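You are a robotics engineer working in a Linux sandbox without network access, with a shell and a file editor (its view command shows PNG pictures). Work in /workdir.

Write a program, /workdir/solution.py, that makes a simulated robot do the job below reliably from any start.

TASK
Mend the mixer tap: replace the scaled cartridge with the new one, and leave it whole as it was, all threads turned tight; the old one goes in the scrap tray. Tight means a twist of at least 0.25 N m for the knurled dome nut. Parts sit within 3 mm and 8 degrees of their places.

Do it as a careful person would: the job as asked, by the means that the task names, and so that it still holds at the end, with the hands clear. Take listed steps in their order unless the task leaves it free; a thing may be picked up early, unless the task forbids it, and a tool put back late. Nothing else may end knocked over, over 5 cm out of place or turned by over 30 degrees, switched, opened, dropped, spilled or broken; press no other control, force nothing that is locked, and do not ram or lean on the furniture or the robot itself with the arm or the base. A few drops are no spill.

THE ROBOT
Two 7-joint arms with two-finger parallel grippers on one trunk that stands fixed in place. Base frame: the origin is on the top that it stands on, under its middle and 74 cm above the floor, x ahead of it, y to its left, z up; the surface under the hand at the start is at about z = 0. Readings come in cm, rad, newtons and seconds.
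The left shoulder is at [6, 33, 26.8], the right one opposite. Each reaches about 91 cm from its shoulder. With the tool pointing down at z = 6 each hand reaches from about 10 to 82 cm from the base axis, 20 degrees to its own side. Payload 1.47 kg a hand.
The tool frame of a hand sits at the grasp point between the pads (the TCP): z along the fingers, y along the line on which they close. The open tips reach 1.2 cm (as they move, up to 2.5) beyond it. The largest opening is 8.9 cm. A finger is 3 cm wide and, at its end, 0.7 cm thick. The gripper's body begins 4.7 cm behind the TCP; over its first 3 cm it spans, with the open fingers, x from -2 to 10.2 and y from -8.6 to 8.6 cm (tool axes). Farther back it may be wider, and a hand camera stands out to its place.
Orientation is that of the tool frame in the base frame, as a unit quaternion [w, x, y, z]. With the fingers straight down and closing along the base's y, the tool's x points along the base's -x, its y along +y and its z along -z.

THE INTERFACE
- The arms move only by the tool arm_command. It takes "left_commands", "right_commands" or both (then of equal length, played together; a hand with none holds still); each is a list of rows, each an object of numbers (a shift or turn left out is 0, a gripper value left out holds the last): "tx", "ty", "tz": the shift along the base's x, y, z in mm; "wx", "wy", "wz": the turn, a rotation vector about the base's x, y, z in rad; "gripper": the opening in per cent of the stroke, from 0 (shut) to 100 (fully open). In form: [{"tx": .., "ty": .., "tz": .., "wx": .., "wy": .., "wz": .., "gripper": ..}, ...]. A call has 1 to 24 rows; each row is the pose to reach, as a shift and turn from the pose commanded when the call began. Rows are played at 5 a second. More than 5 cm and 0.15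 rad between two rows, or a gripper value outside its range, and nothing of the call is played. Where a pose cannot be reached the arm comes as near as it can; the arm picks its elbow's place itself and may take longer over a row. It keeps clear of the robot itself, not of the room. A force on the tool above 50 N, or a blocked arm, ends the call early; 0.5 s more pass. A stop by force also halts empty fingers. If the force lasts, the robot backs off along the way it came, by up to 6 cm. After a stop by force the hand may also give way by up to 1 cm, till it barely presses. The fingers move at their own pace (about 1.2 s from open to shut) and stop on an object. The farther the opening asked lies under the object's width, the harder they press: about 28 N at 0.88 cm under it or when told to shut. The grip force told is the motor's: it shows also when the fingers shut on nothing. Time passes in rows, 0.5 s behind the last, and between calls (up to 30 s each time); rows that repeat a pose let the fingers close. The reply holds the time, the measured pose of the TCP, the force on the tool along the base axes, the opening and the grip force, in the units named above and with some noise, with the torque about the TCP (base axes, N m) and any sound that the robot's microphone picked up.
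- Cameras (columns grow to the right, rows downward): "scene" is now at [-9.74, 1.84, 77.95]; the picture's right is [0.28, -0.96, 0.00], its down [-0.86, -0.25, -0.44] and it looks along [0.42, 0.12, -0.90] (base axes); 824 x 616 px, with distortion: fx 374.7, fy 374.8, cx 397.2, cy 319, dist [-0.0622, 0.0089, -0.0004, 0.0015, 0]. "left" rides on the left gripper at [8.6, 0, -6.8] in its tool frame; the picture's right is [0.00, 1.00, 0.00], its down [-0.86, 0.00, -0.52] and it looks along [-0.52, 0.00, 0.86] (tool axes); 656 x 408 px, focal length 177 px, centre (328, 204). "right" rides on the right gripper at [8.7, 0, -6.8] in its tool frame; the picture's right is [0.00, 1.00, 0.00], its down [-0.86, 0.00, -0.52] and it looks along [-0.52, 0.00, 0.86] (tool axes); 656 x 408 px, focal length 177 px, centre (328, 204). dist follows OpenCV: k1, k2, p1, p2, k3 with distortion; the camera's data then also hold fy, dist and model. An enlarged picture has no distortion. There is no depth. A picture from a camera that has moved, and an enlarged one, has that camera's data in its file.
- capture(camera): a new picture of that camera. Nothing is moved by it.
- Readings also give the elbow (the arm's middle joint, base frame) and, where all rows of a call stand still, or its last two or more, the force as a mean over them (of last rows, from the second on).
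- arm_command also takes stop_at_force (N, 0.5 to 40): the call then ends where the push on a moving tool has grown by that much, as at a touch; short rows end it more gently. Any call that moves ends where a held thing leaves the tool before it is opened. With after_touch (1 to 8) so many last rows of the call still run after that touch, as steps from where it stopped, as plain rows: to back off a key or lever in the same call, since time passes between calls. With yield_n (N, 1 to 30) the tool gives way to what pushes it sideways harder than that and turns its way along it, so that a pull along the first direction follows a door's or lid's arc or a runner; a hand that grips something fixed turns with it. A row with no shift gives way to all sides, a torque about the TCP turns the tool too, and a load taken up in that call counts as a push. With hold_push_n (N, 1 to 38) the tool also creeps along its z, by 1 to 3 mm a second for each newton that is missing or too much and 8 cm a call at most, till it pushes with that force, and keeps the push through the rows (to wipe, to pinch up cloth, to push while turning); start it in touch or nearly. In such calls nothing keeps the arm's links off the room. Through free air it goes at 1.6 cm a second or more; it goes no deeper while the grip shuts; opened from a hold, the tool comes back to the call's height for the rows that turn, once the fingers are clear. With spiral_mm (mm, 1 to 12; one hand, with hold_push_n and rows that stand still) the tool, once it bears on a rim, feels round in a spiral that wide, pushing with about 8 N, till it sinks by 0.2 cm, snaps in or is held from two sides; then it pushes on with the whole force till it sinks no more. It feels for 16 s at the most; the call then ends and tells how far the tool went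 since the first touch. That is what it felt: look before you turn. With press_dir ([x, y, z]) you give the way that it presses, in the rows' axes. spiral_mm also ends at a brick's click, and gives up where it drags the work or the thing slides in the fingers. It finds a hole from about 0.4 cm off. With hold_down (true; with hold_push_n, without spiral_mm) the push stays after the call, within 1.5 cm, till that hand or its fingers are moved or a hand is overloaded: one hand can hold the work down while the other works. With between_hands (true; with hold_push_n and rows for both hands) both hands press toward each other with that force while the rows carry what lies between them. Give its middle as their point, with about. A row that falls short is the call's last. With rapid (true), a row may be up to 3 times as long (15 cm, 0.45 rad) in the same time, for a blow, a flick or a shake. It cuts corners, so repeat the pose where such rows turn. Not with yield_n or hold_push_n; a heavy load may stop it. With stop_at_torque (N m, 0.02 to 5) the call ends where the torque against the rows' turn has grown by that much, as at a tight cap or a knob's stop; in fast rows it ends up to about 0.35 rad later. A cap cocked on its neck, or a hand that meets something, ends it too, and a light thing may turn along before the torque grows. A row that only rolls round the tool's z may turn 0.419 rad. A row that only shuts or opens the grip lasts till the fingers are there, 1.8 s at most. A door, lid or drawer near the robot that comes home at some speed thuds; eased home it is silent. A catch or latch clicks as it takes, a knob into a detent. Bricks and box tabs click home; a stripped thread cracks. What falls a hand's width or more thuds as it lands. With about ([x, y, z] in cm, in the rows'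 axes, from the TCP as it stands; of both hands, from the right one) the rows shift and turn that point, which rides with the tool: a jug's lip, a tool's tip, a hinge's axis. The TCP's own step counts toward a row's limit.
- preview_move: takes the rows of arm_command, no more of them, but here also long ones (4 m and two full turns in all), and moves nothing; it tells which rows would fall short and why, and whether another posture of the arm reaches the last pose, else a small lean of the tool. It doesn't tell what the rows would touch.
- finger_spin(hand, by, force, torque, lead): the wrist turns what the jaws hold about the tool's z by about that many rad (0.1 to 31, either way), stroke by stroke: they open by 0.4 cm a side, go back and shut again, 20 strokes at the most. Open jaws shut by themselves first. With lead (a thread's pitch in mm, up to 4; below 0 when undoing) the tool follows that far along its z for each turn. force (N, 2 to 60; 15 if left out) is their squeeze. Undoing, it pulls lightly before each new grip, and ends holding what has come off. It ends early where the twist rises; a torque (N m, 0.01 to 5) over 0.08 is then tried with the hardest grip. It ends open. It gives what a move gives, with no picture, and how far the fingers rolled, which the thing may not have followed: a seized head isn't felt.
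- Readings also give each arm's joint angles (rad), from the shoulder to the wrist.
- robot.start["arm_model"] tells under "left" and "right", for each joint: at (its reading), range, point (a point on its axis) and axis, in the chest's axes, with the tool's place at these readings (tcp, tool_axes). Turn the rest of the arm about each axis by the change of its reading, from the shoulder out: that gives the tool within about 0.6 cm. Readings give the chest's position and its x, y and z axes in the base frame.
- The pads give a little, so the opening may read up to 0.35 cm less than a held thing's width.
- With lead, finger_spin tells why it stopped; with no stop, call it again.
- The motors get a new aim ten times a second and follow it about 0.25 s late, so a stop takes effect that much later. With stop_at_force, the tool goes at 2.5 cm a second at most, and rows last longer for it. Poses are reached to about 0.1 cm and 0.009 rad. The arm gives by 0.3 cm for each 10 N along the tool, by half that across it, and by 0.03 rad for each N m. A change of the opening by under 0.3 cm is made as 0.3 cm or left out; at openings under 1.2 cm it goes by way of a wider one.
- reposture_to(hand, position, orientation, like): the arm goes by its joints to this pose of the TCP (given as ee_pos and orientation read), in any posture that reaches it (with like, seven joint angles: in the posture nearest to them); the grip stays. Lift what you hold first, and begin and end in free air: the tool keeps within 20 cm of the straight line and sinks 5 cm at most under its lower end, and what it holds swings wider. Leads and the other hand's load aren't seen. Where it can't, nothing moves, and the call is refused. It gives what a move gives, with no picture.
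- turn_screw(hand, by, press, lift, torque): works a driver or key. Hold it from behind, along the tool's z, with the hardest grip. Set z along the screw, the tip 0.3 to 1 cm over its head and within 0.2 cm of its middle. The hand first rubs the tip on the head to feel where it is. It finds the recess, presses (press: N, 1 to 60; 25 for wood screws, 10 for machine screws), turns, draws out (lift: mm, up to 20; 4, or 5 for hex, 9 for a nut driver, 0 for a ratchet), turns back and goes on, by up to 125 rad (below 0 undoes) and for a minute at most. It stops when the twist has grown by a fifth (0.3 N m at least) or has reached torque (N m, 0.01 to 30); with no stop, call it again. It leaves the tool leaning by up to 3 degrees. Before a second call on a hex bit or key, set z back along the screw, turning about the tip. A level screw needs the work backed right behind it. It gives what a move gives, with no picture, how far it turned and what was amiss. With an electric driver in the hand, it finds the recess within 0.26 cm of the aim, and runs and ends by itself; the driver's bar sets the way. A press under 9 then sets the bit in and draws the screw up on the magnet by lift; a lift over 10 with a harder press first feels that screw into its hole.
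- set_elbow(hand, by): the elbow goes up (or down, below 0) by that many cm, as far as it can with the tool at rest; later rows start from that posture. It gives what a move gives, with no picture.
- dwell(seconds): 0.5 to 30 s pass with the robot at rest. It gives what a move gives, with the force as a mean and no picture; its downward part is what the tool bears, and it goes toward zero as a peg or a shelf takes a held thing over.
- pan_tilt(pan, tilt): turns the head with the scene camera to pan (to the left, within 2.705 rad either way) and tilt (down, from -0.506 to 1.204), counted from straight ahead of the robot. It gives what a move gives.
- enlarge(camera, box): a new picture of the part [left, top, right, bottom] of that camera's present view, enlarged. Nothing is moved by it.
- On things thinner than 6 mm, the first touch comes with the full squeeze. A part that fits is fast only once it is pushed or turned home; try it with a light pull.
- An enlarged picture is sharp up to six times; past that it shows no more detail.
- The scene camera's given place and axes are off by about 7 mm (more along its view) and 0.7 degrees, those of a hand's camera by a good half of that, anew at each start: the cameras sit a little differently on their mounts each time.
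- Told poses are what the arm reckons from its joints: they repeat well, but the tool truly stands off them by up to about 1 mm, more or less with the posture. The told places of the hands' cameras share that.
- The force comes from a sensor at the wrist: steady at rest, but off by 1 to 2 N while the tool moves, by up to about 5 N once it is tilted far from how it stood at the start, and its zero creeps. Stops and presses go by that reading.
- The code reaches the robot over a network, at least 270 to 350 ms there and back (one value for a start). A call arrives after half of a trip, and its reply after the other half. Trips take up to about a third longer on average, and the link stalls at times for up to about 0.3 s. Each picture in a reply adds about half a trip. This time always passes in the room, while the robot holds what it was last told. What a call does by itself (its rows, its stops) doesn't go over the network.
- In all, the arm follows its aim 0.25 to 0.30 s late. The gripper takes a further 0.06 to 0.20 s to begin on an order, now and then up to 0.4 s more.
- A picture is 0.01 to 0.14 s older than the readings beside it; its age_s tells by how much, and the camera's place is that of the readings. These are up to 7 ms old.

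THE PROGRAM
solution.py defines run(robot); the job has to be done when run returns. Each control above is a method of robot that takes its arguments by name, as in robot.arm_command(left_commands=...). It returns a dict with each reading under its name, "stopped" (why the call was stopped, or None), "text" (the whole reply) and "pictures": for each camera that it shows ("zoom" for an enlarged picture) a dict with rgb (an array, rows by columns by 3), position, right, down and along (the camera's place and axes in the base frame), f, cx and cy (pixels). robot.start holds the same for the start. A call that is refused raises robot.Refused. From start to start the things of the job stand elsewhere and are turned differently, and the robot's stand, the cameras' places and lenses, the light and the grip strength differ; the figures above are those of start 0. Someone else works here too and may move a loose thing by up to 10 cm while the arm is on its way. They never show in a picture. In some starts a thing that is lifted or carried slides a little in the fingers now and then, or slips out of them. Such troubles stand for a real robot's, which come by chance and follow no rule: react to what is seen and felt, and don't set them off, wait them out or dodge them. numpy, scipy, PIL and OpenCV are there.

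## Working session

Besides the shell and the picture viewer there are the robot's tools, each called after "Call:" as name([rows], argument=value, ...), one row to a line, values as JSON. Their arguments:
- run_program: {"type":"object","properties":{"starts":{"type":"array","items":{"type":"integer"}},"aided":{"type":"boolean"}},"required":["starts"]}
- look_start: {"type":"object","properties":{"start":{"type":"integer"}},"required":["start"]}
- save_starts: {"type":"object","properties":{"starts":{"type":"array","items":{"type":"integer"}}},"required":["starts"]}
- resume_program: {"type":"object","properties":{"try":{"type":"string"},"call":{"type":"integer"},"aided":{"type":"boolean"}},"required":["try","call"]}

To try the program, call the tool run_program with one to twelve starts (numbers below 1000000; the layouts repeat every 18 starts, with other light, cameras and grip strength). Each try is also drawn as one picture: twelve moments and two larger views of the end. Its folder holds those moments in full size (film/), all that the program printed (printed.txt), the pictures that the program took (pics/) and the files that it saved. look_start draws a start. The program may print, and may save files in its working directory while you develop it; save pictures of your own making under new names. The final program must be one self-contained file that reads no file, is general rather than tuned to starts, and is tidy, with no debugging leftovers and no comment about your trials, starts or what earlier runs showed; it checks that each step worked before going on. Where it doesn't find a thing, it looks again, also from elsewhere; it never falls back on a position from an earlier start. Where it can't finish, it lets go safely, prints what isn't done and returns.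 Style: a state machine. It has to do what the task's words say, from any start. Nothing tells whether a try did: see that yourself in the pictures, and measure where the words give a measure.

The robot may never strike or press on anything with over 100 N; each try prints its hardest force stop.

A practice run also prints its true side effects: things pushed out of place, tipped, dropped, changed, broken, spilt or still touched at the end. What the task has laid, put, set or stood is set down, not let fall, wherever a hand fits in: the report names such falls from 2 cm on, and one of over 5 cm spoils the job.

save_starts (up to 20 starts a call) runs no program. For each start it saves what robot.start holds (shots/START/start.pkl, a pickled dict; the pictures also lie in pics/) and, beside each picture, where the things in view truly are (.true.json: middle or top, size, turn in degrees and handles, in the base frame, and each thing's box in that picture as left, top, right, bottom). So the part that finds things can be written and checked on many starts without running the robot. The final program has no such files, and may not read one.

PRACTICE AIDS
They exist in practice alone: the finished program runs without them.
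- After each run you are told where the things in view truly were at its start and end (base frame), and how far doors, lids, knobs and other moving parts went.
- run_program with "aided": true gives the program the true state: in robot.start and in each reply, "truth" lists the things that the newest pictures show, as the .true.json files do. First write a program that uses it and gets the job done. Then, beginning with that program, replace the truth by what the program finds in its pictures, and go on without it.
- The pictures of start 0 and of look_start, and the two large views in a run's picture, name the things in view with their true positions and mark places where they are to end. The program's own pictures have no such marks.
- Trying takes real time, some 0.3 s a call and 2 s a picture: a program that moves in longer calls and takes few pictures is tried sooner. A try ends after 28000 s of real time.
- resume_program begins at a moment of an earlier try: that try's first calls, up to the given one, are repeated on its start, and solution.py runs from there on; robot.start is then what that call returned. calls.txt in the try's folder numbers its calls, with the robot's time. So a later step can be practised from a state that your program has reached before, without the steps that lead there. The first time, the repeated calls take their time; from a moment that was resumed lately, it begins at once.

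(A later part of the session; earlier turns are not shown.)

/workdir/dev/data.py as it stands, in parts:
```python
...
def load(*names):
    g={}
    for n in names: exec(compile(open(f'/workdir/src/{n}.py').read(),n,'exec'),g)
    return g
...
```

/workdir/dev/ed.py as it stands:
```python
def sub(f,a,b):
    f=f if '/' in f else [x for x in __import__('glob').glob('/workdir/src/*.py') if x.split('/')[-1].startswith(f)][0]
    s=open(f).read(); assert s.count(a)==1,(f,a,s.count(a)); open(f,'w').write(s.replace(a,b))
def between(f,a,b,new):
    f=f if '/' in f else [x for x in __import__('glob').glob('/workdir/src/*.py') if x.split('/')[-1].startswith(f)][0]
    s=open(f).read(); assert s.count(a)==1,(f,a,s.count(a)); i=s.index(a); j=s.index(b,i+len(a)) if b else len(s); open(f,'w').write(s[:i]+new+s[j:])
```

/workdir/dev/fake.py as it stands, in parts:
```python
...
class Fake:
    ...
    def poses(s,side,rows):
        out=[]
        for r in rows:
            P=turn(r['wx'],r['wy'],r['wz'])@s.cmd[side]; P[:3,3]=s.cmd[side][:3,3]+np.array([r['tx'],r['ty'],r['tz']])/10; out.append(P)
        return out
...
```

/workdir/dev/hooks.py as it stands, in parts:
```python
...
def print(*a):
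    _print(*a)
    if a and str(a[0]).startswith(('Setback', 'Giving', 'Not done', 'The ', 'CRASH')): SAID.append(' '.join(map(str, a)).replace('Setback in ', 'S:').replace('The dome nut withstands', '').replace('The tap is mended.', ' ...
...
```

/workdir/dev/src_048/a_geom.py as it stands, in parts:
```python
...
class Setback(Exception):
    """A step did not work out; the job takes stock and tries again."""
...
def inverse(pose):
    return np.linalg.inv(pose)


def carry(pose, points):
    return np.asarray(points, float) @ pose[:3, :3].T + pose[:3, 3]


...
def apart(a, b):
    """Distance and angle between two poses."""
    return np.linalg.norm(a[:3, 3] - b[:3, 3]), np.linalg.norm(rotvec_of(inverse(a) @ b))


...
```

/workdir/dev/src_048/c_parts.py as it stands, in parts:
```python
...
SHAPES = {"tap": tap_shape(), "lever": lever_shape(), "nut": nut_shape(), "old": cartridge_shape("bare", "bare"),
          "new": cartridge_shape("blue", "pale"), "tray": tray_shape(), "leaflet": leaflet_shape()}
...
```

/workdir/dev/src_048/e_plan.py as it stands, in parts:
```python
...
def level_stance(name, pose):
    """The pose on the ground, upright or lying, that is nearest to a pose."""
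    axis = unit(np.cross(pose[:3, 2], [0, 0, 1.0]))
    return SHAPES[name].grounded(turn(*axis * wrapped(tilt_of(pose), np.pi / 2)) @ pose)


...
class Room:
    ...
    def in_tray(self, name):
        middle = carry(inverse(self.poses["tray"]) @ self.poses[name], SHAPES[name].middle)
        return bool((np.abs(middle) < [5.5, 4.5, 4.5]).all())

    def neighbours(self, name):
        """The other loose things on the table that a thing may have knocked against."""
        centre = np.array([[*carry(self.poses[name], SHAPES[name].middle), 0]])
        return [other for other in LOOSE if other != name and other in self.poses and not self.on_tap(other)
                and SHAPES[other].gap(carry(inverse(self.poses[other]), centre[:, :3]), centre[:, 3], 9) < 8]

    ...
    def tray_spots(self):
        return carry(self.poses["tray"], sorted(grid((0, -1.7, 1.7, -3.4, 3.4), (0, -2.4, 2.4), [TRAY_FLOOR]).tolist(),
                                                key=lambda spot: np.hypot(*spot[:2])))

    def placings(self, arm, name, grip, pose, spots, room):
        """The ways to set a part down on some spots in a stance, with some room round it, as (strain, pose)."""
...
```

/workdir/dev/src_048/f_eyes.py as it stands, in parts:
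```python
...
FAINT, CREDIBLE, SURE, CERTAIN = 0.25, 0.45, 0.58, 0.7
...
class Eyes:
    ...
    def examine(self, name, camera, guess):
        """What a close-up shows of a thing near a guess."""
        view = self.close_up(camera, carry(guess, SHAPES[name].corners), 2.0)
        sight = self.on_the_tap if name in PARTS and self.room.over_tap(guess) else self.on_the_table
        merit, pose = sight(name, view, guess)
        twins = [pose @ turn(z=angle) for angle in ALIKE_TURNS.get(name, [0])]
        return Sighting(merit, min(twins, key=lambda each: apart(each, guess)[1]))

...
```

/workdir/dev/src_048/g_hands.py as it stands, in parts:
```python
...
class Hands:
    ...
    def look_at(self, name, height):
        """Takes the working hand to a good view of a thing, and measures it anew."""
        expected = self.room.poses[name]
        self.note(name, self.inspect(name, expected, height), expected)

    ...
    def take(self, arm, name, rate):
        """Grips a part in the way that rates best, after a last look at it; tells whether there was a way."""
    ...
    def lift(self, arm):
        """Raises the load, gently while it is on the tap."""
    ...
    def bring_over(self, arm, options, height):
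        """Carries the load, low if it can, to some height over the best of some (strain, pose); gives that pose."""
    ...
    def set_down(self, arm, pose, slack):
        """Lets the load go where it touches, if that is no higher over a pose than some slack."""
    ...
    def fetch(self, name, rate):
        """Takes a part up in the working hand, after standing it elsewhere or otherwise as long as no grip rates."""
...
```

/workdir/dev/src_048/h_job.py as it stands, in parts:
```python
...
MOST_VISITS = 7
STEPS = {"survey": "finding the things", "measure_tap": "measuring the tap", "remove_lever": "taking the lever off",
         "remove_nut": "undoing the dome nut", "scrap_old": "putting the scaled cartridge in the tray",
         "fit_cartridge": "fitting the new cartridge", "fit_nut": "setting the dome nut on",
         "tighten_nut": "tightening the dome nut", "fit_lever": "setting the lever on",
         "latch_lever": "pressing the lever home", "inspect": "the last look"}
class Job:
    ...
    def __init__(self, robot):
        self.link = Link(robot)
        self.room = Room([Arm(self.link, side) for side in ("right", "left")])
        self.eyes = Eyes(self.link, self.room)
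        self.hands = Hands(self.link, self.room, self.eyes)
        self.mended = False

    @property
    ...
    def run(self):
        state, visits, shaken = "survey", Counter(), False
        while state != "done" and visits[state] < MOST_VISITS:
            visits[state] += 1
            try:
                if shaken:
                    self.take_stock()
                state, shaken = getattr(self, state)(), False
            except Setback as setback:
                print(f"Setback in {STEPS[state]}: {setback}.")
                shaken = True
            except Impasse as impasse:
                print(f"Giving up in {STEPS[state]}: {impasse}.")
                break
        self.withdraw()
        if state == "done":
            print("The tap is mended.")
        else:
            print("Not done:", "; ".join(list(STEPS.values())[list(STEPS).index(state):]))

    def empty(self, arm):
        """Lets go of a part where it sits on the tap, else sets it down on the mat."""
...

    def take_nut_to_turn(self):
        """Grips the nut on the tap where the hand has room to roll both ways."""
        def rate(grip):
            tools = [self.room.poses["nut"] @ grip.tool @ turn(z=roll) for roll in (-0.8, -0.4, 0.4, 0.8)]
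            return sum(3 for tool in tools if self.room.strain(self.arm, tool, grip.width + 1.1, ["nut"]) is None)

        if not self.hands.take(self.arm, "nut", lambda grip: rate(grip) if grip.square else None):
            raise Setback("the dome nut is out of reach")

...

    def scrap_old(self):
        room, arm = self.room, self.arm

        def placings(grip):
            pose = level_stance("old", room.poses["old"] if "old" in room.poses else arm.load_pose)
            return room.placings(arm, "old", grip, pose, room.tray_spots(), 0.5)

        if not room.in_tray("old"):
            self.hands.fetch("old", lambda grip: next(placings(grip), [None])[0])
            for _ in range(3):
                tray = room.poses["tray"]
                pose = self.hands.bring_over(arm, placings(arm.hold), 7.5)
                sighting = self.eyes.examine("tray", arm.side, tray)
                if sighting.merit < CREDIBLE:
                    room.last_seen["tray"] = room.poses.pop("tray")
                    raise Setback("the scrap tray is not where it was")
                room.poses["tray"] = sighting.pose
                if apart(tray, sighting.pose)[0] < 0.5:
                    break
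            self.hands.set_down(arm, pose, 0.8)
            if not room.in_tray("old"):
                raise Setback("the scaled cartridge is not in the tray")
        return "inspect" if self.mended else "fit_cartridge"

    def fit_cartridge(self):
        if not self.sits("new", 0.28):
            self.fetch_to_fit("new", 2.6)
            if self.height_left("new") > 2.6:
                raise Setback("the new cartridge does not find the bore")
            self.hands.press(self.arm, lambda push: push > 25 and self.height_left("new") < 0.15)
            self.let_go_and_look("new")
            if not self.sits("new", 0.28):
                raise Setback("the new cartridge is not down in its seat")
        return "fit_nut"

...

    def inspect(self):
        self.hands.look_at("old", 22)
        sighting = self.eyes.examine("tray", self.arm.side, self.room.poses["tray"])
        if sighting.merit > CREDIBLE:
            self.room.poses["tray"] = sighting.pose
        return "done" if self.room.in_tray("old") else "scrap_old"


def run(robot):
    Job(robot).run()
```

```bash
cd /workdir; cat src/f_eyes.py; cat dev/hooks.py; ls dev; python - <<'E'
import json,glob
f=sorted(glob.glob('/workdir/shots/*/pics/*scene.true.json'))[:1]
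print(f)
for t in json.load(open(f[0])) if f else []:
    print(t)
E
```

```text
# ---------------------------------------------------------------- seeing

CAMERAS = ("scene", "left", "right")
SEARCH_STEP = {"leaflet": 2.0, "whole": 1.0, "tray": 1.0}
MISTAKEN_TURNS = {"old": range(30, 180, 30), "new": range(30, 180, 30), "tray": [90]}
FAINT, CREDIBLE, SURE, CERTAIN = 0.25, 0.45, 0.58, 0.7


class Sighting(NamedTuple):
    merit: float
    pose: np.ndarray

    def bears_out(self, pose):
        return self.merit > FAINT and alike(self.pose, pose, 1.2, 0.2)


class Eyes:
    """Takes pictures and measures the things in them."""

    def __init__(self, link, room):
        self.link, self.room = link, room
        self.arms = {arm.side: arm for arm in room.arms}
        self.first = dict(link.pictures)
        self.mounts = {side: inverse(arm.pose) @ camera_pose(self.first[side]) for side, arm in self.arms.items()}
        self.corrections = dict.fromkeys(CAMERAS, np.eye(4))
        self.calibrated = set()

    def wide(self, camera):
        if camera not in self.link.pictures:
            self.link.pictures[camera] = self.link.call("capture", camera=camera)["pictures"][camera]
        return View(self.link.pictures[camera], self.corrections[camera])

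    def foreseen(self, side, tool):
        """The geometry of a hand camera's view with the tool at a pose."""
        return View(self.first[side], self.corrections[side], tool @ self.mounts[side])

    def close_up(self, camera, points, margin):
        """An enlarged view of some points with a margin round them."""
        view = self.wide(camera) if camera == "scene" else self.foreseen(camera, self.arms[camera].pose)
        pixels = np.clip(view.project(points), 0, view.size)
        spans = np.ptp(pixels, axis=0) / 2 + margin * view.scale(points.mean(0))
        half = view.size * np.clip((spans / view.size).max(), 1 / 12, 0.5)
        if half[0] > 0.4 * view.size[0]:
            return self.wide(camera)
        centre = np.clip((pixels.max(0) + pixels.min(0)) / 2, half, view.size - half)
        reply = self.link.call("enlarge", camera=camera, box=np.r_[centre - half, centre + half].tolist())
        return View(reply["pictures"]["zoom"], self.corrections[camera])

    def examine(self, name, camera, guess):
        """What a close-up shows of a thing near a guess."""
        view = self.close_up(camera, carry(guess, SHAPES[name].corners), 2.0)
        sight = self.on_the_tap if name in PARTS and self.room.over_tap(guess) else self.on_the_table
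        merit, pose = sight(name, view, guess)
        twins = [pose @ turn(z=angle) for angle in ALIKE_TURNS.get(name, [0])]
        return Sighting(merit, min(twins, key=lambda each: apart(each, guess)[1]))

    def on_the_table(self, name, view, guess):
        shape, step, hidden = SHAPES[name], SEARCH_STEP.get(name, 0.5), self.room.hider(name)
        search = Search(view, shape, hidden)

        def merit(fit):
            return fit.support * search.tint(fit.pose)[0]

        offsets = step * np.arange(-4, 5)
        places = self.room.ground(carry(guess, shape.middle) + grid(offsets, offsets, [0]), name)
        starts = [pose for _, pose in search.best_in(RESTS[name], places, step)]
        level = (0.8 * step, 0.8 * step, 0.2 if name in ("whole", "leaflet") else 0.06, 0.01, 0.01, 0.1)
        fit = best_fit(shape, view, starts, [level], hidden, lambda each: merit(each) * each.count ** 0.25)
        starts = [fit.pose @ turn(z=np.radians(angle)) for angle in (0, *MISTAKEN_TURNS.get(name, ()))]
        spreads = [level] + [(0.4, 0.4, 0.3, 0.15, 0.15, 0.1)] * (name in PARTS)
        fit = best_fit(shape, view, starts, spreads, hidden, merit)
        return Sighting(merit(fit) ** (2 if shape.chrome else 1), fit.pose)

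    def on_the_tap(self, name, view, guess):
        def merit(fit):
            return fit.support ** 2 * min(1.0, fit.count / 50)

        slack, seat = 0.02 if view.scale(place_of(guess)) > 20 else 0.5, self.room.seat(name)
        bases = [seat @ shift(z=height) for height in np.arange(0, 3.1, 0.75)]
        if apart(guess, seat)[0] > 0.8:
            bases.append(guess)
        turns = np.radians({"lever": (0, -25, 25), "nut": [0]}.get(name, (0, 45, 90, 135)))
        spreads = [(slack, slack, 0.35, 0, 0, 0.15), (0.2, 0.2, 0.2, 0.05, 0.05, 0.1), (0.4, 0.4, 0.4, 0.2, 0.2, 0.1)]
        starts = [base @ turn(z=angle) for base in bases for angle in turns]
        fit = best_fit(SHAPES[name], view, starts, spreads, self.room.hider(name), merit)
        return Sighting(merit(fit), fit.pose)

    def seek(self, name, near):
        """The best sighting of a thing in the present views of all cameras; near is where it was last, or None."""
        step, guesses = SEARCH_STEP.get(name, 0.5), []
        places = self.room.ground(self.room.open_mat(step), name)
        if name in PARTS and near is not None and self.room.over_tap(near, 8):
            guesses += [(-2.0, (side, self.room.seat(name))) for side in self.calibrated]
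        for camera in CAMERAS:
            search = Search(self.wide(camera), SHAPES[name], self.room.hider(name))
            trust = 0.1 * (camera in self.calibrated) - 0.05 * (camera == "scene")
            guesses += [(-score - trust, (camera, pose))
                        for score, pose in search.guesses(RESTS[name], places, step, 5) if score > 0.25]
        best = Sighting(0.0, np.eye(4))
        for camera, pose in cheapest(guesses)[:4]:
            best = max(best, self.examine(name, camera, pose), key=lambda sighting: sighting.merit)
            if best.merit > CERTAIN:
                break
        return best

    def scan(self, name, view):
        """A search for a part in what a view shows of the table."""
        hidden = self.room.hider(name)
        return Search(view, SHAPES[name], lambda _, points: hidden(view, points) | (self.room.mat.margin(points) == 0))

    def oddest(self, scans, tried):
        """The place, but for some, where several scans show most of what may be a lost part; or None."""
        around_tap = carry(self.room.poses["tap"], grid(np.arange(-6, 7), np.arange(-12, 7), np.arange(4, 19, 1.5)))
        places = np.r_[self.room.open_mat(0.5) + [0, 0, 2], around_tap]
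        for place in tried:
            places = places[np.linalg.norm((places - place)[:, :2], axis=1) > 5]
        oddness = sum(scan.oddness(3.0)[scan.view.cells(places)] for scan in scans) - 0.02 * places[:, 2]
        return places[oddness.argmax()] if oddness.max() > 0.3 else None

    def has_sight_of(self, arm, name):
        """Whether nothing stands between a hand's camera and a thing."""
        points = carry(self.room.poses[name], SHAPES[name].points)
        return self.room.hider(name)(self.foreseen(arm.side, arm.pose), points).mean() < 0.4

    def shows_mat(self, side, points):
        """Whether a hand's camera sees the mat at those of some points that it can see."""
        view = self.wide(side)
        pixels = view.project(points)
        seen = view.shows(pixels) & ~self.room.hider()(view, points)
        return (view.sample(view.colours["green"], pixels)[seen] < 0.5).sum() < 0.12 * len(points)

    def measure_load(self, arm):
        """Measures how a part lies between the fingers; tells whether that could be seen."""
        name = arm.held
        view = self.close_up(arm.side, carry(arm.load_pose, SHAPES[name].corners), 1.5)
        tool = view.told @ inverse(self.mounts[arm.side])
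        twist = 0.03 if name == "lever" else 0.0
        spreads = [(0.04, 0.02, 0.3, 0, 0.005, twist), (0.25, 0.04, 0.25, 0.01, 0.08, twist),
                   (0.5, 0.04, 0.5, 0.02, 0.25, twist)]
        fit = best_fit(SHAPES[name], view, [tool @ inverse(arm.hold.tool)], spreads, self.room.hider(name),
                       lambda fit: fit.support, tool @ shift(z=1.3))
        if fit.support > CREDIBLE:
            arm.hold = arm.hold._replace(tool=inverse(fit.pose) @ tool)
        return fit.support > CREDIBLE

    def calibrate(self, side, shape, shots):
        """Finds the error of a camera's mount from some (view, hider) of the tap, and gives the tap's pose."""
        first = standing(*self.room.poses["tap"][:2, 3], 0, yaw_of(self.room.poses["tap"]))
        poses = [Fit(shape, view, first, (1.0, 1.0, 0.5, 0.01, 0.01, 0.04), hidden).pose for view, hidden in shots]
        errors, spread = np.zeros(10), np.array([0.4, 0.4, 0.4, 0.01, 0.01, 0.01, 2.0, 2.0, 0.03, 0.1])

        def misses(trial):
            for trace in traces:
                trace.view.correct(shift(*trial[:3]) @ turn(*trial[3:6]))
            return np.concatenate([(trace.offsets(first @ standing(*trial[6:])) - targets) * weights * 4 / trace.noise
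                                   for trace, (targets, weights) in zip(traces, matches)] + [trial / spread])

        for slack in (0.1, 0.08, 0.04):
            traces = [Trace(view, shape, pose, hidden, 4 * slack) for (view, hidden), pose in zip(shots, poses)]
            matches = [trace.nearest(np.zeros(len(trace.points)), slack) for trace in traces]
            errors = least_squares(misses, errors, x_scale=spread, loss="soft_l1").x
            misses(errors)
            poses = [first @ standing(*errors[6:])] * len(shots)
        if ramp(np.concatenate([weights for _, weights in matches]), 0.2, 0.5).mean() < 0.55:
            raise Setback("the views of the tap do not agree")
        self.corrections[side] = shift(*errors[:3]) @ turn(*errors[3:6])
        self.calibrated.add(side)
        return poses[0]


# ---- dev hooks
import pickle, traceback, time
np.set_printoptions(precision=2, suppress=True, linewidth=190, legacy='1.25')
LOG, TRUTH, NOW, CAP = [], {}, [0.0], [1500]
TN = {'lever': 'tap lever', 'nut': 'knurled dome nut', 'old': 'scaled cartridge', 'new': 'new cartridge', 'tray': 'scrap tray', 'leaflet': 'leaflet'}
def say(*a): print(f"[{len(LOG)} t{NOW[0]:.0f}]", *a)
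def packed(r):
    return {**r, 'pictures': {k: {**p, 'rgb': cv2.imencode('.png', p['rgb'])[1]} for k, p in r['pictures'].items()}}
def note(r):
    NOW[0] = r.get('t', NOW[0])
    if r['pictures']:
        TRUTH.clear(); TRUTH.update({t['name']: t for t in r.get('truth', [])})
def off(name, P):
    t = TRUTH.get(TN.get(name))
    if P is None: return ''
    txt = f"at {place_of(P)} yaw {np.degrees(yaw_of(P)):.0f} tilt {np.degrees(tilt_of(P)):.0f}"
    if t is None: return txt
    c = carry(P, SHAPES[name].corners); mid = (c.min(0) + c.max(0)) / 2 if t.get('tilt', 0) > 3 else carry(P, SHAPES[name].middle)
    d = np.r_[mid[:2] - t['centre'][:2], c[:, 2].min() - t['foot_top_z'][0]]
    dy = np.degrees(wrapped(yaw_of(P) - np.radians(t['yaw']), PERIOD.get(name, np.pi)))
    return txt + f" | err {d} {dy:.0f}deg truetilt {t.get('tilt')}" + (' BAD' if np.abs(d).max() > 0.3 and name != 'leaflet' else '')
def wrap(cls, name, after=None, before=None):
    old = getattr(cls, name)
    def new(s, *a, **k):
        if before: before(s, *a, **k)
        r = old(s, *a, **k)
        if after: after(r, s, *a, **k)
        return r
    setattr(cls, name, new)
def after_call(r, s, name, **a):
    LOG.append((name, a, packed(r))); note(r)
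    if NOW[0] > CAP[0]: raise RuntimeError('dev time cap')
    heard = [l for l in r['text'].splitlines() if l.startswith('heard')]
    side = a.get('hand') or ('left' if 'left_commands' in a else 'right')
    if name == 'preview_move' and 'fall short' in r['text']: say('   preview:', r['text'].splitlines()[0][:170])
    elif r.get('stopped') or heard:
        say('   ', name, side, 'stopped:', r.get('stopped'), heard, 'p', r.get(side + '_ee_pos'), 'F', r.get(side + '_ft_force'), 'w', r.get(side + '_grip_width'))
wrap(Link, 'call', after_call)
SEEN = []
def record(kind):
    def f(s, *a):
        SEEN.append((kind, len(LOG), [x.side if isinstance(x, Arm) else x for x in a], dict(s.room.poses), {x.side: (x.held, x.hold and tuple(x.hold)) for x in s.room.arms}, dict(s.corrections), list(s.link.pictures)))
    return f
for _n in ('examine', 'measure_load', 'seek'): wrap(Eyes, _n, before=record(_n))
wrap(Eyes, 'examine', lambda r, s, n, c, g: say(f"  examine {n} {c} merit {r.merit:.2f}", off(n, r.pose)))
wrap(Eyes, 'seek', lambda r, s, n, g: say(f"  seek {n} merit {r.merit:.2f}"))
wrap(Eyes, 'measure_load', lambda r, s, a: say(f"  load {a.held} seen {r}", off(a.held, a.load_pose)))
wrap(Hands, 'look_round', lambda r, s, n, p, sc: say(f"  look_round {n} near {p} merit {r.merit:.2f}", off(n, r.pose)))
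SWARMS = []
def keep_swarm(r, s, name, searches, place):
    say(f"  swarm {name} n{len(searches)} merit {s.merit:.2f}", off(name, s.pose))
    SWARMS.append((len(LOG), name, place, TRUTH.get(TN[name]), s.pose, s.merit, [({k: cv2.imencode('.png', v)[1] if k == 'rgb' else v for k, v in vars(x.view).items() if k not in ('colours', 'gradients')}, cv2.imencode('.png', np.uint8(255 * x.open))[1]) for x in searches]))
wrap(Swarm, '__init__', keep_swarm)
wrap(Hands, 'shove', lambda r, s, a, n: say(f" {a.side} shoved {n}: {r}"))
wrap(Hands, 'park', before=lambda s, a, **k: say(f"  park {a.held} stance", (lambda p: p is not None and round(np.degrees(tilt_of(p))))(stance(a.held, a.hold))))
wrap(Eyes, 'shows_mat', lambda r, s, *a: r or say("  NO MAT"))
wrap(Eyes, 'calibrate', lambda r, s, side, sh, shots: say(f"  calibrated {side} {len(shots)} tap {place_of(r)} {np.degrees(yaw_of(r)):.1f}", TRUTH.get(TN['nut'], {}).get('centre'), TRUTH.get(TN['lever'], {}).get('yaw'), place_of(s.corrections[side]), np.degrees(rotvec_of(s.corrections[side]))))
wrap(Hands, 'close_on', lambda r, s, a, n, g: say(f" {a.side} took {n} lean {np.degrees(lean_of(a.pose)):.0f} roll {a.roll(a.pose):.1f} w {a.opening} square {g.square}"))
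wrap(Hands, 'lower', lambda r, s, a, p, f: say(f"  lowered {a.held} to {place_of(p)} left {r:.2f}"))
wrap(Hands, 'press', lambda r, s, a, e: say(f"  pressed to {place_of(a.pose)}"))
wrap(Strokes, 'roll', lambda r, s, g, step, **k: s.arm.held and say(f"   stroke done {s.done:.2f} of {s.first:.1f}..{s.last:.1f} turned {s.turned:.2f} M {s.arm.reading('moment')} F {s.arm.force} j {s.arm.reading('joint angles')[2::2]}"))
for _n in [*STEPS, 'take_stock', 'withdraw']: wrap(Job, _n, before=lambda s, _n=_n: say('==', _n, f'cpu {time.process_time():.0f}'))
SAID, _print = [], print
def print(*a):
    _print(*a)
    if a and str(a[0]).startswith(('Setback', 'Giving', 'Not done', 'The ', 'CRASH')): SAID.append(' '.join(map(str, a)).replace('Setback in ', 'S:').replace('The dome nut withstands', '').replace('The tap is mended.', 'OK')[:90])
def run(robot):
    LOG.append(('start', {}, packed(robot.start))); note(robot.start)
    try: main(robot)
    except Exception as e: open('trace.txt', 'w').write(traceback.format_exc()); print('CRASH', repr(e)[:150], traceback.extract_tb(e.__traceback__)[-1][1:3])
    finally:
        say('END', f'cpu {time.process_time():.0f}'); pickle.dump(LOG, open('log.pkl', 'wb')); pickle.dump(SEEN, open('seen.pkl', 'wb')); pickle.dump(SWARMS, open('swarms.pkl', 'wb')); print('.' + ' ' * 2600 + '.'); print('SUMMARY', ' | '.join(SAID))
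def main(robot): Job(robot).run()
a1.py
a2.py
a3.pkl
a3.py
build.sh
c1.py
cal0.pkl
cal0.py
cal009.npy
cases
cases.py
data.py
dims.py
drift.py
e1.py
e2.py
e3.py
ed.py
f1.txt
f2.txt
f3.txt
f4.txt
fake.py
fuzz.py
fuzz_moved.txt
fuzz_moved_old.txt
fuzz_nut.txt
fuzz_topple.txt
fuzz_topple_old.txt
fuzz_upright.txt
g1.py
g2.py
g3.py
g4.py
g5.py
g6.py
g7.py
g8.py
gaps.py
h2.py
hooks.py
hough.py
job0.py
k1.py
k2.py
k3.py
k4.py
k5.py
k6.py
lint.py
lm.py
low.py
m.png
m1.png
m2.png
mc.py
mc2.py
mc2.txt
mc3.py
mc_lever.pkl
mc_new.pkl
mc_nut.pkl
mont.py
moves.pkl
o1.py
o2.py
p1.py
pr.sh
q1.py
q2.py
q3.py
q4.py
q5.py
q6.py
q7.py
q8.py
q9.py
r1.py
replay.py
s3.py
sheet_left_0.png
sheet_left_1.png
sheet_left_2.png
sheet_right_0.png
sheet_right_1.png
sheet_right_2.png
sheet_scene_0.png
sheet_scene_1.png
sheet_scene_2.png
slips.py
smoke.py
sol_031.py
sol_049.py
src_031
src_034
src_040
src_045
src_048
src_v0
t1.py
t2.py
t3.py
t4.py
t5.py
tab.py
vis.py
why.py
x1.py
x2.py
x20.py
x21.py
x22.py
x22_old.py
x23.py
x24.py
x25.py
x26.py
x27.py
x3.py
x4.py
x5.py
x6.py
x7.py
x8.py
xlib.py
z1.py
z2.py
z3.py
z4.py
['/workdir/shots/0/pics/000_scene.true.json']
time_s
things
```

```bash
cd /workdir; python - <<'E'
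import json
for t in json.load(open('/workdir/shots/0/pics/000_scene.true.json'))['things']: print(t)
E
cat dev/xlib.py; cat dev/x27.py; cat dev/x20.py; grep -n "" runs/049_start407/calls.txt | sed -n 120,190p | cut -c1-150
```

```text
{'name': 'new cartridge', 'centre': [13.0, 10.1, 3.3], 'size': [4.0, 3.5, 6.5], 'yaw': 11.0, 'tilt': 0, 'foot_top_z': [0.0, 6.5], 'box': [385, 360, 403, 381]}
{'name': 'knurled dome nut', 'centre': [18.0, 25.0, 10.9], 'size': [5.2, 5.2, 2.6], 'yaw': 0.0, 'tilt': 0, 'foot_top_z': [9.6, 12.2], 'box': [319, 313, 343, 327]}
{'name': 'tap lever', 'centre': [18.0, 21.5, 14.1], 'size': [3.8, 10.7, 3.4], 'yaw': 0.0, 'tilt': 0, 'foot_top_z': [12.4, 15.8], 'box': [318, 295, 370, 319]}
{'name': 'scrap', 'top': [18.9, -10.4, 0.4], 'size': [12.4, 10.4], 'yaw': -65.0}
{'name': 'leaflet', 'centre': [39.6, 37.4, 13.3], 'size': [42.0, 19.3, 26.5], 'yaw': -75.0, 'tilt': 0, 'foot_top_z': [0.0, 26.5], 'box': [213, 140, 406, 280]}
{'name': 'scrap tray', 'centre': [18.9, -10.4, 1.5], 'size': [13.0, 11.0, 3.0], 'yaw': -65.0, 'tilt': 0, 'foot_top_z': [0.0, 3.0], 'box': [460, 342, 535, 403]}
import numpy as np, cv2, pickle, time
from scipy.spatial.transform import Rotation as Rot
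np.set_printoptions(precision=3,suppress=True,linewidth=160)
def quatR(q): return Rot.from_quat([q[1],q[2],q[3],q[0]]).as_matrix()
def downR(a):
    c,s=np.cos(a),np.sin(a)
    return np.array([[c,s,0],[s,-c,0],[0,0,-1.]])
def proj(p, X):
    d=np.array(X,float)-p['position']
    z=d@p['along']; x=d@p['right']/z; y=d@p['down']/z
    if 'dist' in p:
        k=p['dist']; r=x*x+y*y; s=1+k[0]*r+k[1]*r*r; x=x*s;y=y*s
    return np.stack([p['cx']+p['f']*x,p['cy']+p['f']*y],-1)
class X:
    def __init__(s,robot):
        s.r=robot; s.last=dict(robot.start); s.n=0; s.log=[]
    def call(s,name,**k):
        r=getattr(s.r,name)(**k); s.n+=1
        if 'left_ee_pos' in r: s.last=r
        s.reply=r
        return r
    def pose(s,h): return np.array(s.last[h+'_ee_pos']),quatR(s.last[h+'_orientation'])
    def yaw(s,h):
        R=s.pose(h)[1]; return np.arctan2(R[1,0],R[0,0])
    def show(s,h,tag=''):
        l=s.last
        print(f"[{s.n}] {tag} t={l['t']} p={l[h+'_ee_pos']} yaw={np.degrees(s.yaw(h)):.1f} F={l[h+'_ft_force']} M={l[h+'_moment']} w={l[h+'_grip_width']} g={l[h+'_grasp_force']} q={l[h+'_joint angles']} stop={l['stopped']}")
        ex=[x for x in l['text'].split('\n') if not x.startswith(('t:','left','right','chest','head'))]
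        if ex: print('     ',ex)
    def truth(s,*names):
        for t in s.reply.get('truth',[]):
            if not names or any(n in t['name'] for n in names): print('     T',t)
    def rel(s,h,d=(0,0,0),dyaw=0,grip=None,step=4.0,n=None,hold=0,**k):
        d=np.array(d,float)
        n=n or max(1,int(np.ceil(np.linalg.norm(d)/step)),int(np.ceil(abs(dyaw)/0.14)))
        while n+hold>24:
            f=20/n; s.rel(h,d*f,dyaw*f,grip,n=20,**k); d=d*(1-f); dyaw*=1-f; n-=20
        rows=[]
        for i in list(range(1,n+1))+[n]*hold:
            f=i/n; row=dict(tx=d[0]*10*f,ty=d[1]*10*f,tz=d[2]*10*f,wz=dyaw*f)
            if grip is not None: row['gripper']=min(100,grip/8.9*100)
            rows.append(row)
        return s.call('arm_command',**{h+'_commands':rows},**k)
    def goto(s,h,p,dyaw=0,**k):
        return s.rel(h,np.array(p,float)-s.pose(h)[0],dyaw,**k)
    def zoom(s,cam,P,half,tag=None,h=None):
        if cam=='scene':
            pic=s.call('capture',camera=cam)['pictures'][cam]
        else:
            p,R=s.pose(cam)
            pic=dict(position=p+R@[8.65,0,-6.8],right=R[:,1],down=R@[-.856,0,-.517],along=R@[-.517,0,.856],f=176.7,cx=328,cy=204)
        u=proj(pic,P); W,H=(824,616) if cam=='scene' else (656,408)
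        hw=half*pic['f']/((np.array(P)-pic['position'])@pic['along'])*W/H; hh=hw*H/W
        u=np.clip(u,[hw,hh],[W-hw,H-hh])
        r=s.call('enlarge',camera=cam,box=[float(v) for v in (u[0]-hw,u[1]-hh,u[0]+hw,u[1]+hh)])
        print('   zoom',s.n,tag,r['text'],r['pictures']['zoom']['rgb'].shape,r['pictures']['zoom']['f'])
        s.log.append(dict(n=s.n,tag=tag,cam=cam,pic=r['pictures']['zoom'],truth=r.get('truth'),state={k:v for k,v in s.last.items() if k not in('pictures','truth')}))
        pickle.dump(s.log,open('log.pkl','wb'))
        return r['pictures']['zoom']

# staged toppling: lays parts over on purpose, to practise standing them up again
CAP[0] = 1900
TILTS = {'lever back': turn(x=-2.05), 'lever side': turn(y=1.15), 'lever side2': turn(y=-1.15), 'nut back': turn(x=1.8), 'nut side': turn(x=1.55), 'new side': turn(x=1.3), 'new side2': turn(y=1.3)}
def topple(job, kind, rng):
    hands, room, arm = job.hands, job.room, job.arm
    name = kind.split()[0]; target = SHAPES[name].grounded(TILTS[kind])
    def pose_for(grip):
        for h in np.arange(0.5, 10, .5):
            pose = shift(z=h) @ target
            if lean_of(pose @ grip.tool) < 1.25 and clears_ground(shift(z=-0.5) @ pose @ grip.tool, grip.width): return pose
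    def rate(grip):
        p = pose_for(grip)
        return None if p is None else carry(p, SHAPES[name].middle)[2] + 3 * lean_of(p @ grip.tool) + rng.uniform(0, 2)
    if not hands.take(arm, name, rate): say('cannot topple', kind); return
    hands.lift(arm)
    options = [p for _, p in itertools.islice(room.placings(arm, name, arm.hold, pose_for(arm.hold), room.free_spots(arm, name, arm), 5), 20)]
    placed = hands.bring_over(arm, [(0, options[i]) for i in rng.permutation(len(options))], 7.5)
    hands.move(arm, placed @ arm.hold.tool); hands.release(arm); say('TOPPLED', kind, off(name, room.poses[name]))
    room.last_seen[name] = room.poses.pop(name)
def erect(job, name):
    for visit in range(5):
        try:
            job.take_stock()
            job.hands.fetch(name, lambda grip: next(job.room.seatings(job.arm, name, grip), [None])[0] if grip.square else None)
            say('ERECTED', name); job.hands.park(job.arm); return
        except Setback as e: say('Setback', e)
    say('FAILED', name)
def main(robot):
    rng = np.random.default_rng(int(robot.start['pictures']['scene']['rgb'].sum()) + SEED)
    job = Job(robot); job.survey(); job.measure_tap(); job.remove_lever()
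    kinds = [str(k) for k in rng.permutation(KINDS)]; say('plan', kinds)
    for kind in kinds:
        try:
            job.take_stock()
            if kind.startswith('nut'): job.remove_nut()
            topple(job, kind, rng)
        except Setback as e: say('Setback in topple', e)
        erect(job, kind.split()[0])
    job.withdraw()
SEED, KINDS = 0, ['nut back', 'nut back', 'nut back']
wrap(Hands, 'tip_up', lambda r, s, a: say('  tipped up', off('nut', a.load_pose), 'F', a.force))

import re
def main(robot):
    job = Job(robot); job.survey(); hands, room = job.hands, job.room; R, L = room.arms; hands.main = R
    work = [place_of(room.poses[name]) for name in ("tap", "tap", "tap", "tray", "new")]
    hands.retire(L, work)
    OUT = {}
    zs = [24, 22, 20, 18, 16.6, 15, 13.6, 12.2]
    def probe(tag, openings):
        for w in openings:
            R.grip(w)
            table = []
            for roll in np.radians(np.arange(-150, 151, 15)):
                b = R.polar([18.1, 25, 0])[1]
                poses = [standing(20.5, 23.4, 34, b + roll) @ DOWN] + [standing(18.1, 25, z, b + roll) @ DOWN for z in zs]
                row = []
                for p in poses[1:]:
                    far = shift(5, -3.4, 0) @ p
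                    t = robot.preview_move(**R.rows([shift(5, -3.4, 0) @ poses[0], far, p]))['text']
                    m = re.search(r'row ([0-9, ]+) \(row (\d): the arm would meet ([a-z\' ]+); short by ([0-9.]+) cm', t)
                    row.append(0.0 if 'fall short' not in t else float(m.group(4)) if m and m.group(2) == '3' else -1)
                table.append(row)
            OUT[tag, w] = np.array(table)
            print(tag, w, L.reading('joint angles')); print(np.array(table).T)
    hands.travel(R, standing(25.5, 20, 34, R.polar([18.1, 25, 0])[1]) @ DOWN, STROKE)
    probe('A', (2.8, 5.3, 6.4, 7.05))
    for tag, j in (('B', [0.84, -1.11, -0.6, 2.15, -0.58, 1.95, 0.83]), ('C', [1.3, -1.11, -1.2, 2.0, -0.9, 1.6, 0.83])):
        T = L.forward(np.array(j))[0]; print(tag, place_of(T))
        try:
            r = job.link.call('reposture_to', hand='left', position=T[:3, 3].tolist(), orientation=np.roll(Rotation.from_matrix(T[:3, :3]).as_quat(), 1).tolist(), like=j)
            probe(tag, (5.3, 7.05))
        except Setback as e: print(e)
    pickle.dump(OUT, open('probe.pkl', 'wb'))
120:120 218.7 s preview_move
121:121 223.7 s arm_command
122:122 226.2 s arm_command
123:123 227.6 s reposture_to
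124:124 228.8 s arm_command
125:125 229.2 s capture
126:126 229.8 s enlarge
127:127 231.2 s arm_command
128:128 232.8 s arm_command
129:129 235.0 s arm_command
130:130 236.5 s arm_command
131:131 238.1 s arm_command
132:132 238.5 s enlarge
133:133 240.9 s preview_move
134:134 244.6 s arm_command
135:135 246.3 s reposture_to
136:136 247.5 s arm_command
137:137 248.6 s arm_command
138:138 251.3 s arm_command
139:139 253.1 s arm_command
140:140 256.5 s arm_command
141:141 257.6 s arm_command
142:142 258.6 s preview_move
143:143 262.2 s arm_command
144:144 265.1 s dwell
145:145 266.7 s arm_command
146:146 267.6 s preview_move
147:147 268.6 s preview_move
148:148 272.9 s arm_command
149:149 274.0 s reposture_to
150:150 275.2 s arm_command
151:151 276.3 s reposture_to
152:152 276.7 s capture
153:153 277.7 s capture
154:154 279.4 s capture
155:155 281.3 s enlarge
156:156 282.6 s enlarge
157:157 283.9 s enlarge
158:158 284.8 s enlarge
159:159 286.8 s preview_move
160:160 289.9 s arm_command
161:161 291.3 s reposture_to
162:162 292.4 s arm_command
163:163 292.8 s enlarge
164:164 294.2 s preview_move
165:165 298.6 s arm_command
166:166 299.9 s reposture_to
167:167 301.0 s arm_command
168:168 302.3 s reposture_to
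169:169 302.8 s enlarge
170:170 303.9 s preview_move
171:171 307.4 s arm_command
172:172 308.5 s arm_command
173:173 308.9 s enlarge
174:174 310.0 s preview_move
175:175 314.9 s arm_command
176:176 316.1 s arm_command
177:177 317.4 s reposture_to
178:178 318.6 s arm_command
179:179 319.7 s reposture_to
180:180 320.1 s enlarge
181:181 324.6 s enlarge
182:182 326.5 s preview_move
183:183 331.0 s arm_command
184:184 332.4 s reposture_to
185:185 333.6 s arm_command
186:186 334.0 s enlarge
187:187 334.9 s preview_move
188:188 338.4 s arm_command
189:189 339.8 s reposture_to
190:190 341.9 s arm_command
```

```bash
cd /workdir/dev; cat ed.py; python - <<'E'
from ed import *
sub('e_plan.py','''    def neighbours(self, name):''','''    def juts_out(self, name):
        """Whether a part in the tray reaches out over the rim."""
        corners = carry(inverse(self.poses["tray"]) @ self.poses[name], SHAPES[name].corners)
        return bool((np.abs(corners[:, :2]) > [6.4, 5.4]).any())

    def neighbours(self, name):''')
sub('h_job.py','''        self.mended = False
''','''        self.visits, self.mended = Counter(), False
''')
sub('h_job.py','''        state, visits, shaken = "survey", Counter(), False
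        while state != "done" and visits[state] < MOST_VISITS:
            visits[state] += 1
''','''        state, shaken = "survey", False
        while state != "done" and self.visits[state] < MOST_VISITS:
            self.visits[state] += 1
''')
sub('h_job.py','''            print("The tap is mended.")
        else:
''','''            print("The tap is mended.")
        elif self.mended:
            print("Not done:", STEPS["scrap_old"])
        else:
''')
between('h_job.py','''    def scrap_old(self):''','''    def fit_cartridge(self):''','''    def scrap_old(self):
        if not self.room.in_tray("old"):
            self.hands.fetch("old", self.tray_strain)
            self.put_in_tray()
        return "inspect" if self.mended else "fit_cartridge"

''')
sub('h_job.py','''    def take_nut_to_turn(self):''','''    def tray_placings(self, grip):
        room = self.room
        pose = level_stance("old", room.poses["old"] if "old" in room.poses else self.arm.load_pose)
        return room.placings(self.arm, "old", grip, pose, room.tray_spots(), 0.5)

    def tray_strain(self, grip):
        return next(self.tray_placings(grip), [None])[0]

    def put_in_tray(self):
        """Sets the scaled cartridge down in the tray, after a last look at that."""
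        room, arm = self.room, self.arm
        for _ in range(3):
            tray = room.poses["tray"]
            pose = self.hands.bring_over(arm, self.tray_placings(arm.hold), 7.5)
            sighting = self.eyes.examine("tray", arm.side, tray)
            if sighting.merit < CREDIBLE:
                room.last_seen["tray"] = room.poses.pop("tray")
                raise Setback("the scrap tray is not where it was")
            room.poses["tray"] = sighting.pose
            if apart(tray, sighting.pose)[0] < 0.5:
                break
        self.hands.set_down(arm, pose, 0.8)
        if not room.in_tray("old"):
            raise Setback("the scaled cartridge is not in the tray")

    def take_nut_to_turn(self):''')
between('h_job.py','''    def inspect(self):''','''def run(robot):''','''    def inspect(self):
        room = self.room
        self.hands.look_at("old", 22)
        sighting = self.eyes.examine("tray", self.arm.side, room.poses["tray"])
        if sighting.merit > CREDIBLE:
            room.poses["tray"] = sighting.pose
        if not room.in_tray("old"):
            return "scrap_old"
        if room.juts_out("old") and self.visits["inspect"] < 3 and self.hands.take(self.arm, "old", self.tray_strain):
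            self.hands.lift(self.arm)
            self.put_in_tray()
        return "done"


''')
E
cd ..; diff -r dev/src_048 src; sed -n 1,60p src/c_parts.py
```

```text
def sub(f,a,b):
    f=f if '/' in f else [x for x in __import__('glob').glob('/workdir/src/*.py') if x.split('/')[-1].startswith(f)][0]
    s=open(f).read(); assert s.count(a)==1,(f,a,s.count(a)); open(f,'w').write(s.replace(a,b))
def between(f,a,b,new):
    f=f if '/' in f else [x for x in __import__('glob').glob('/workdir/src/*.py') if x.split('/')[-1].startswith(f)][0]
    s=open(f).read(); assert s.count(a)==1,(f,a,s.count(a)); i=s.index(a); j=s.index(b,i+len(a)) if b else len(s); open(f,'w').write(s[:i]+new+s[j:])
diff -r dev/src_048/e_plan.py src/e_plan.py
142a143,147
>     def juts_out(self, name):
>         """Whether a part in the tray reaches out over the rim."""
>         corners = carry(inverse(self.poses["tray"]) @ self.poses[name], SHAPES[name].corners)
>         return bool((np.abs(corners[:, :2]) > [6.4, 5.4]).any())
> 
diff -r dev/src_048/h_job.py src/h_job.py
21c21
<         self.mended = False
---
>         self.visits, self.mended = Counter(), False
28,30c28,30
<         state, visits, shaken = "survey", Counter(), False
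<         while state != "done" and visits[state] < MOST_VISITS:
<             visits[state] += 1
---
>         state, shaken = "survey", False
>         while state != "done" and self.visits[state] < MOST_VISITS:
>             self.visits[state] += 1
43a44,45
>         elif self.mended:
>             print("Not done:", STEPS["scrap_old"])
99a102,126
>     def tray_placings(self, grip):
>         room = self.room
>         pose = level_stance("old", room.poses["old"] if "old" in room.poses else self.arm.load_pose)
>         return room.placings(self.arm, "old", grip, pose, room.tray_spots(), 0.5)
> 
>     def tray_strain(self, grip):
>         return next(self.tray_placings(grip), [None])[0]
> 
>     def put_in_tray(self):
>         """Sets the scaled cartridge down in the tray, after a last look at that."""
>         room, arm = self.room, self.arm
>         for _ in range(3):
>             tray = room.poses["tray"]
>             pose = self.hands.bring_over(arm, self.tray_placings(arm.hold), 7.5)
>             sighting = self.eyes.examine("tray", arm.side, tray)
>             if sighting.merit < CREDIBLE:
>                 room.last_seen["tray"] = room.poses.pop("tray")
>                 raise Setback("the scrap tray is not where it was")
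>             room.poses["tray"] = sighting.pose
>             if apart(tray, sighting.pose)[0] < 0.5:
>                 break
>         self.hands.set_down(arm, pose, 0.8)
>         if not room.in_tray("old"):
>             raise Setback("the scaled cartridge is not in the tray")
> 
158,178c185,187
<         room, arm = self.room, self.arm
< 
<         def placings(grip):
<             pose = level_stance("old", room.poses["old"] if "old" in room.poses else arm.load_pose)
<             return room.placings(arm, "old", grip, pose, room.tray_spots(), 0.5)
< 
<         if not room.in_tray("old"):
<             self.hands.fetch("old", lambda grip: next(placings(grip), [None])[0])
<             for _ in range(3):
<                 tray = room.poses["tray"]
<                 pose = self.hands.bring_over(arm, placings(arm.hold), 7.5)
<                 sighting = self.eyes.examine("tray", arm.side, tray)
<                 if sighting.merit < CREDIBLE:
<                     room.last_seen["tray"] = room.poses.pop("tray")
<                     raise Setback("the scrap tray is not where it was")
<                 room.poses["tray"] = sighting.pose
<                 if apart(tray, sighting.pose)[0] < 0.5:
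<                     break
<             self.hands.set_down(arm, pose, 0.8)
<             if not room.in_tray("old"):
<                 raise Setback("the scaled cartridge is not in the tray")
---
>         if not self.room.in_tray("old"):
>             self.hands.fetch("old", self.tray_strain)
>             self.put_in_tray()
254a264
>         room = self.room
256c266
<         sighting = self.eyes.examine("tray", self.arm.side, self.room.poses["tray"])
---
>         sighting = self.eyes.examine("tray", self.arm.side, room.poses["tray"])
258,259c268,274
<             self.room.poses["tray"] = sighting.pose
<         return "done" if self.room.in_tray("old") else "scrap_old"
---
>             room.poses["tray"] = sighting.pose
>         if not room.in_tray("old"):
>             return "scrap_old"
>         if room.juts_out("old") and self.visits["inspect"] < 3 and self.hands.take(self.arm, "old", self.tray_strain):
>             self.hands.lift(self.arm)
>             self.put_in_tray()
>         return "done"


# ---------------------------------------------------------------- the things of the job

PARTS = ("lever", "nut", "old", "new")
LOOSE = (*PARTS, "tray")
NAMES = {"lever": "lever", "nut": "dome nut", "old": "scaled cartridge", "new": "new cartridge",
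         "whole": "tap", "tray": "scrap tray", "leaflet": "leaflet"}
SEAT_HEIGHT = {"lever": 12.4, "nut": 9.6, "old": 7.7, "new": 7.7}
CLEAR_HEIGHT = {"lever": 14.2, "nut": 14.2, "old": 10.7, "new": 10.7}
MASS_CENTRE = {"lever": (0, -1.3, 1.6), "nut": (0, 0, 1.3), "old": (0, 0, 2.0), "new": (0, 0, 2.0)}
PLATE_TOP, TRAY_FLOOR = 1.0, 0.4


def tap_shape():
    bolts = [ring(0.41, 1.3, x, y, count=12) for x in (-5.6, 5.6) for y in (-4.6, 4.6)]
    spout = [(-1.5, -3, 7.35), (-1.5, -12.3, 7.45), (1.5, -12.3, 7.45), (1.5, -3, 7.35)]
    plate = np.r_[grid((-6, -4.3, 4.3, 6), (-3, -1, 1, 3), [1]), grid((-4, -2, 0, 2, 4), (-5, 5), [1])]
    around = np.r_[grid((-8.5, 8.5), (-5, 0, 5), [0]), grid((-5, 0, 5), (-7.5, 7.5), [0])]
    return Shape([block((-7, 7), (-6, 6), (0, 1)), lathe((2.65, 1), (2.65, 9.5)), lathe((2.05, 9.5), (2.05, 10.7)),
                  beam((-2, 1.5, 5.2, 7.34), (-12.3, 1.5, 5.2, 7.45))],
                 bolts + [frame_of((-6.98, 6.98), (-5.98, 5.98), 0.97), spout, ring(2.65, 9.52), ring(2.04, 10.7)],
                 spots=[("navy", plate), ("green", around), ("bare", grid([0], np.arange(-11.5, -3.5), [7.45]))],
                 spacing=0.7)


def lever_shape():
    def on_handle(x, y, depth):
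        return x, y, 2.56 - 0.1 * y - depth

    rims = [[on_handle(-1.04, -1.5, root), on_handle(-1.04, -8.7, tip), on_handle(1.04, -8.7, tip),
             on_handle(1.04, -1.5, root)] for root, tip in ((0.08, 0.08), (0.92, 0.57))]
    dots = [ring(0.28, 2.6, x, 0.39, count=12) for x in (-0.39, 0.39)]
    socket = frame_of((-0.54, 0.54), (-0.54, 0.54), 0)
    faces = [on_handle(0, y, depth) for y in np.arange(-8, -2.0) for depth in (0, 0.95 + 0.04 * y)]
    return Shape([lathe((1.89, 0), (1.89, 2.22), (1.69, 2.56)),
                  beam((-0.95, 1.04, 1.71, 2.58), (-8.7, 1.04, 2.86, 3.35))],
                 [ring(1.69, 2.56), ring(1.89, 0, count=18), socket] + dots + rims, [(1.89, 0.3, 2.2)],
                 [("bare", np.r_[faces, circle(1.2, 2.56, 6), circle(1.3, 0, 6)])], 0.45, chrome=True)


def nut_shape():
    return Shape([lathe((2.62, 0), (2.62, 1.75), (2.36, 2.3), (1.22, 2.56))],
                 [ring(1.22, 2.56), ring(2.36, 2.3, count=48), ring(2.62, 1.14), ring(2.62, 0), ring(2.1, 0)],
                 [(2.62, 0, 1.75)], [("bare", np.r_[circle(1.8, 2.44, 12), circle(2.35, 0, 12)])], chrome=True)


def cartridge_shape(body_colour, stem_colour):
    square = [(-0.5, -0.5), (0.5, -0.5), (0.5, 0.5), (-0.5, 0.5)]
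    stem = [[(x, y, 4.25), (x, y, 6.3)] for x, y in square] + [frame_of((-0.35, 0.35), (-0.49, 0.49), 6.49)]
    lugs = [[(side * x, y, z) for x, y in ((1.73, -0.2), (2.0, -0.2), (2.0, 0.2), (1.73, 0.2))]
            for side in (-1, 1) for z in (2.46, 3.1)]
    lugs += [[(x, y, 2.46), (x, y, 3.1)] for x in (-2.0, 2.0) for y in (-0.2, 0.2)]
    body = np.r_[circle(1.45, 0.8, 10), circle(1.45, 1.8, 10), circle(1.45, 2.9, 8), circle(1.0, 0.28, 4)]
    top = np.r_[circle(0.86, 3.8, 6), circle(0.22, 5.5, 4), circle(0.1, 6.2, 3)]
    return Shape([lathe((1.73, 0), (1.73, 3.15)), lathe((1.14, 3.15), (1.14, 4.1), (1.04, 4.25)),
                  Solid(np.r_[grid((-0.5, 0.5), (-0.5, 0.5), (4.25, 6.3)), grid((-0.35, 0.35), (-0.49, 0.49), [6.49])]),
                  block((-2.0, 2.0), (-0.2, 0.2), (2.46, 3.1))],
                 [ring(1.73, 0), ring(1.73, 3.15), ring(1.14, 3.15), ring(1.12, 4.18, count=24)] + stem + lugs,
                 [(1.73, 0, 3.15), (1.14, 3.15, 4.1)], [(body_colour, body), (stem_colour, top)],
```

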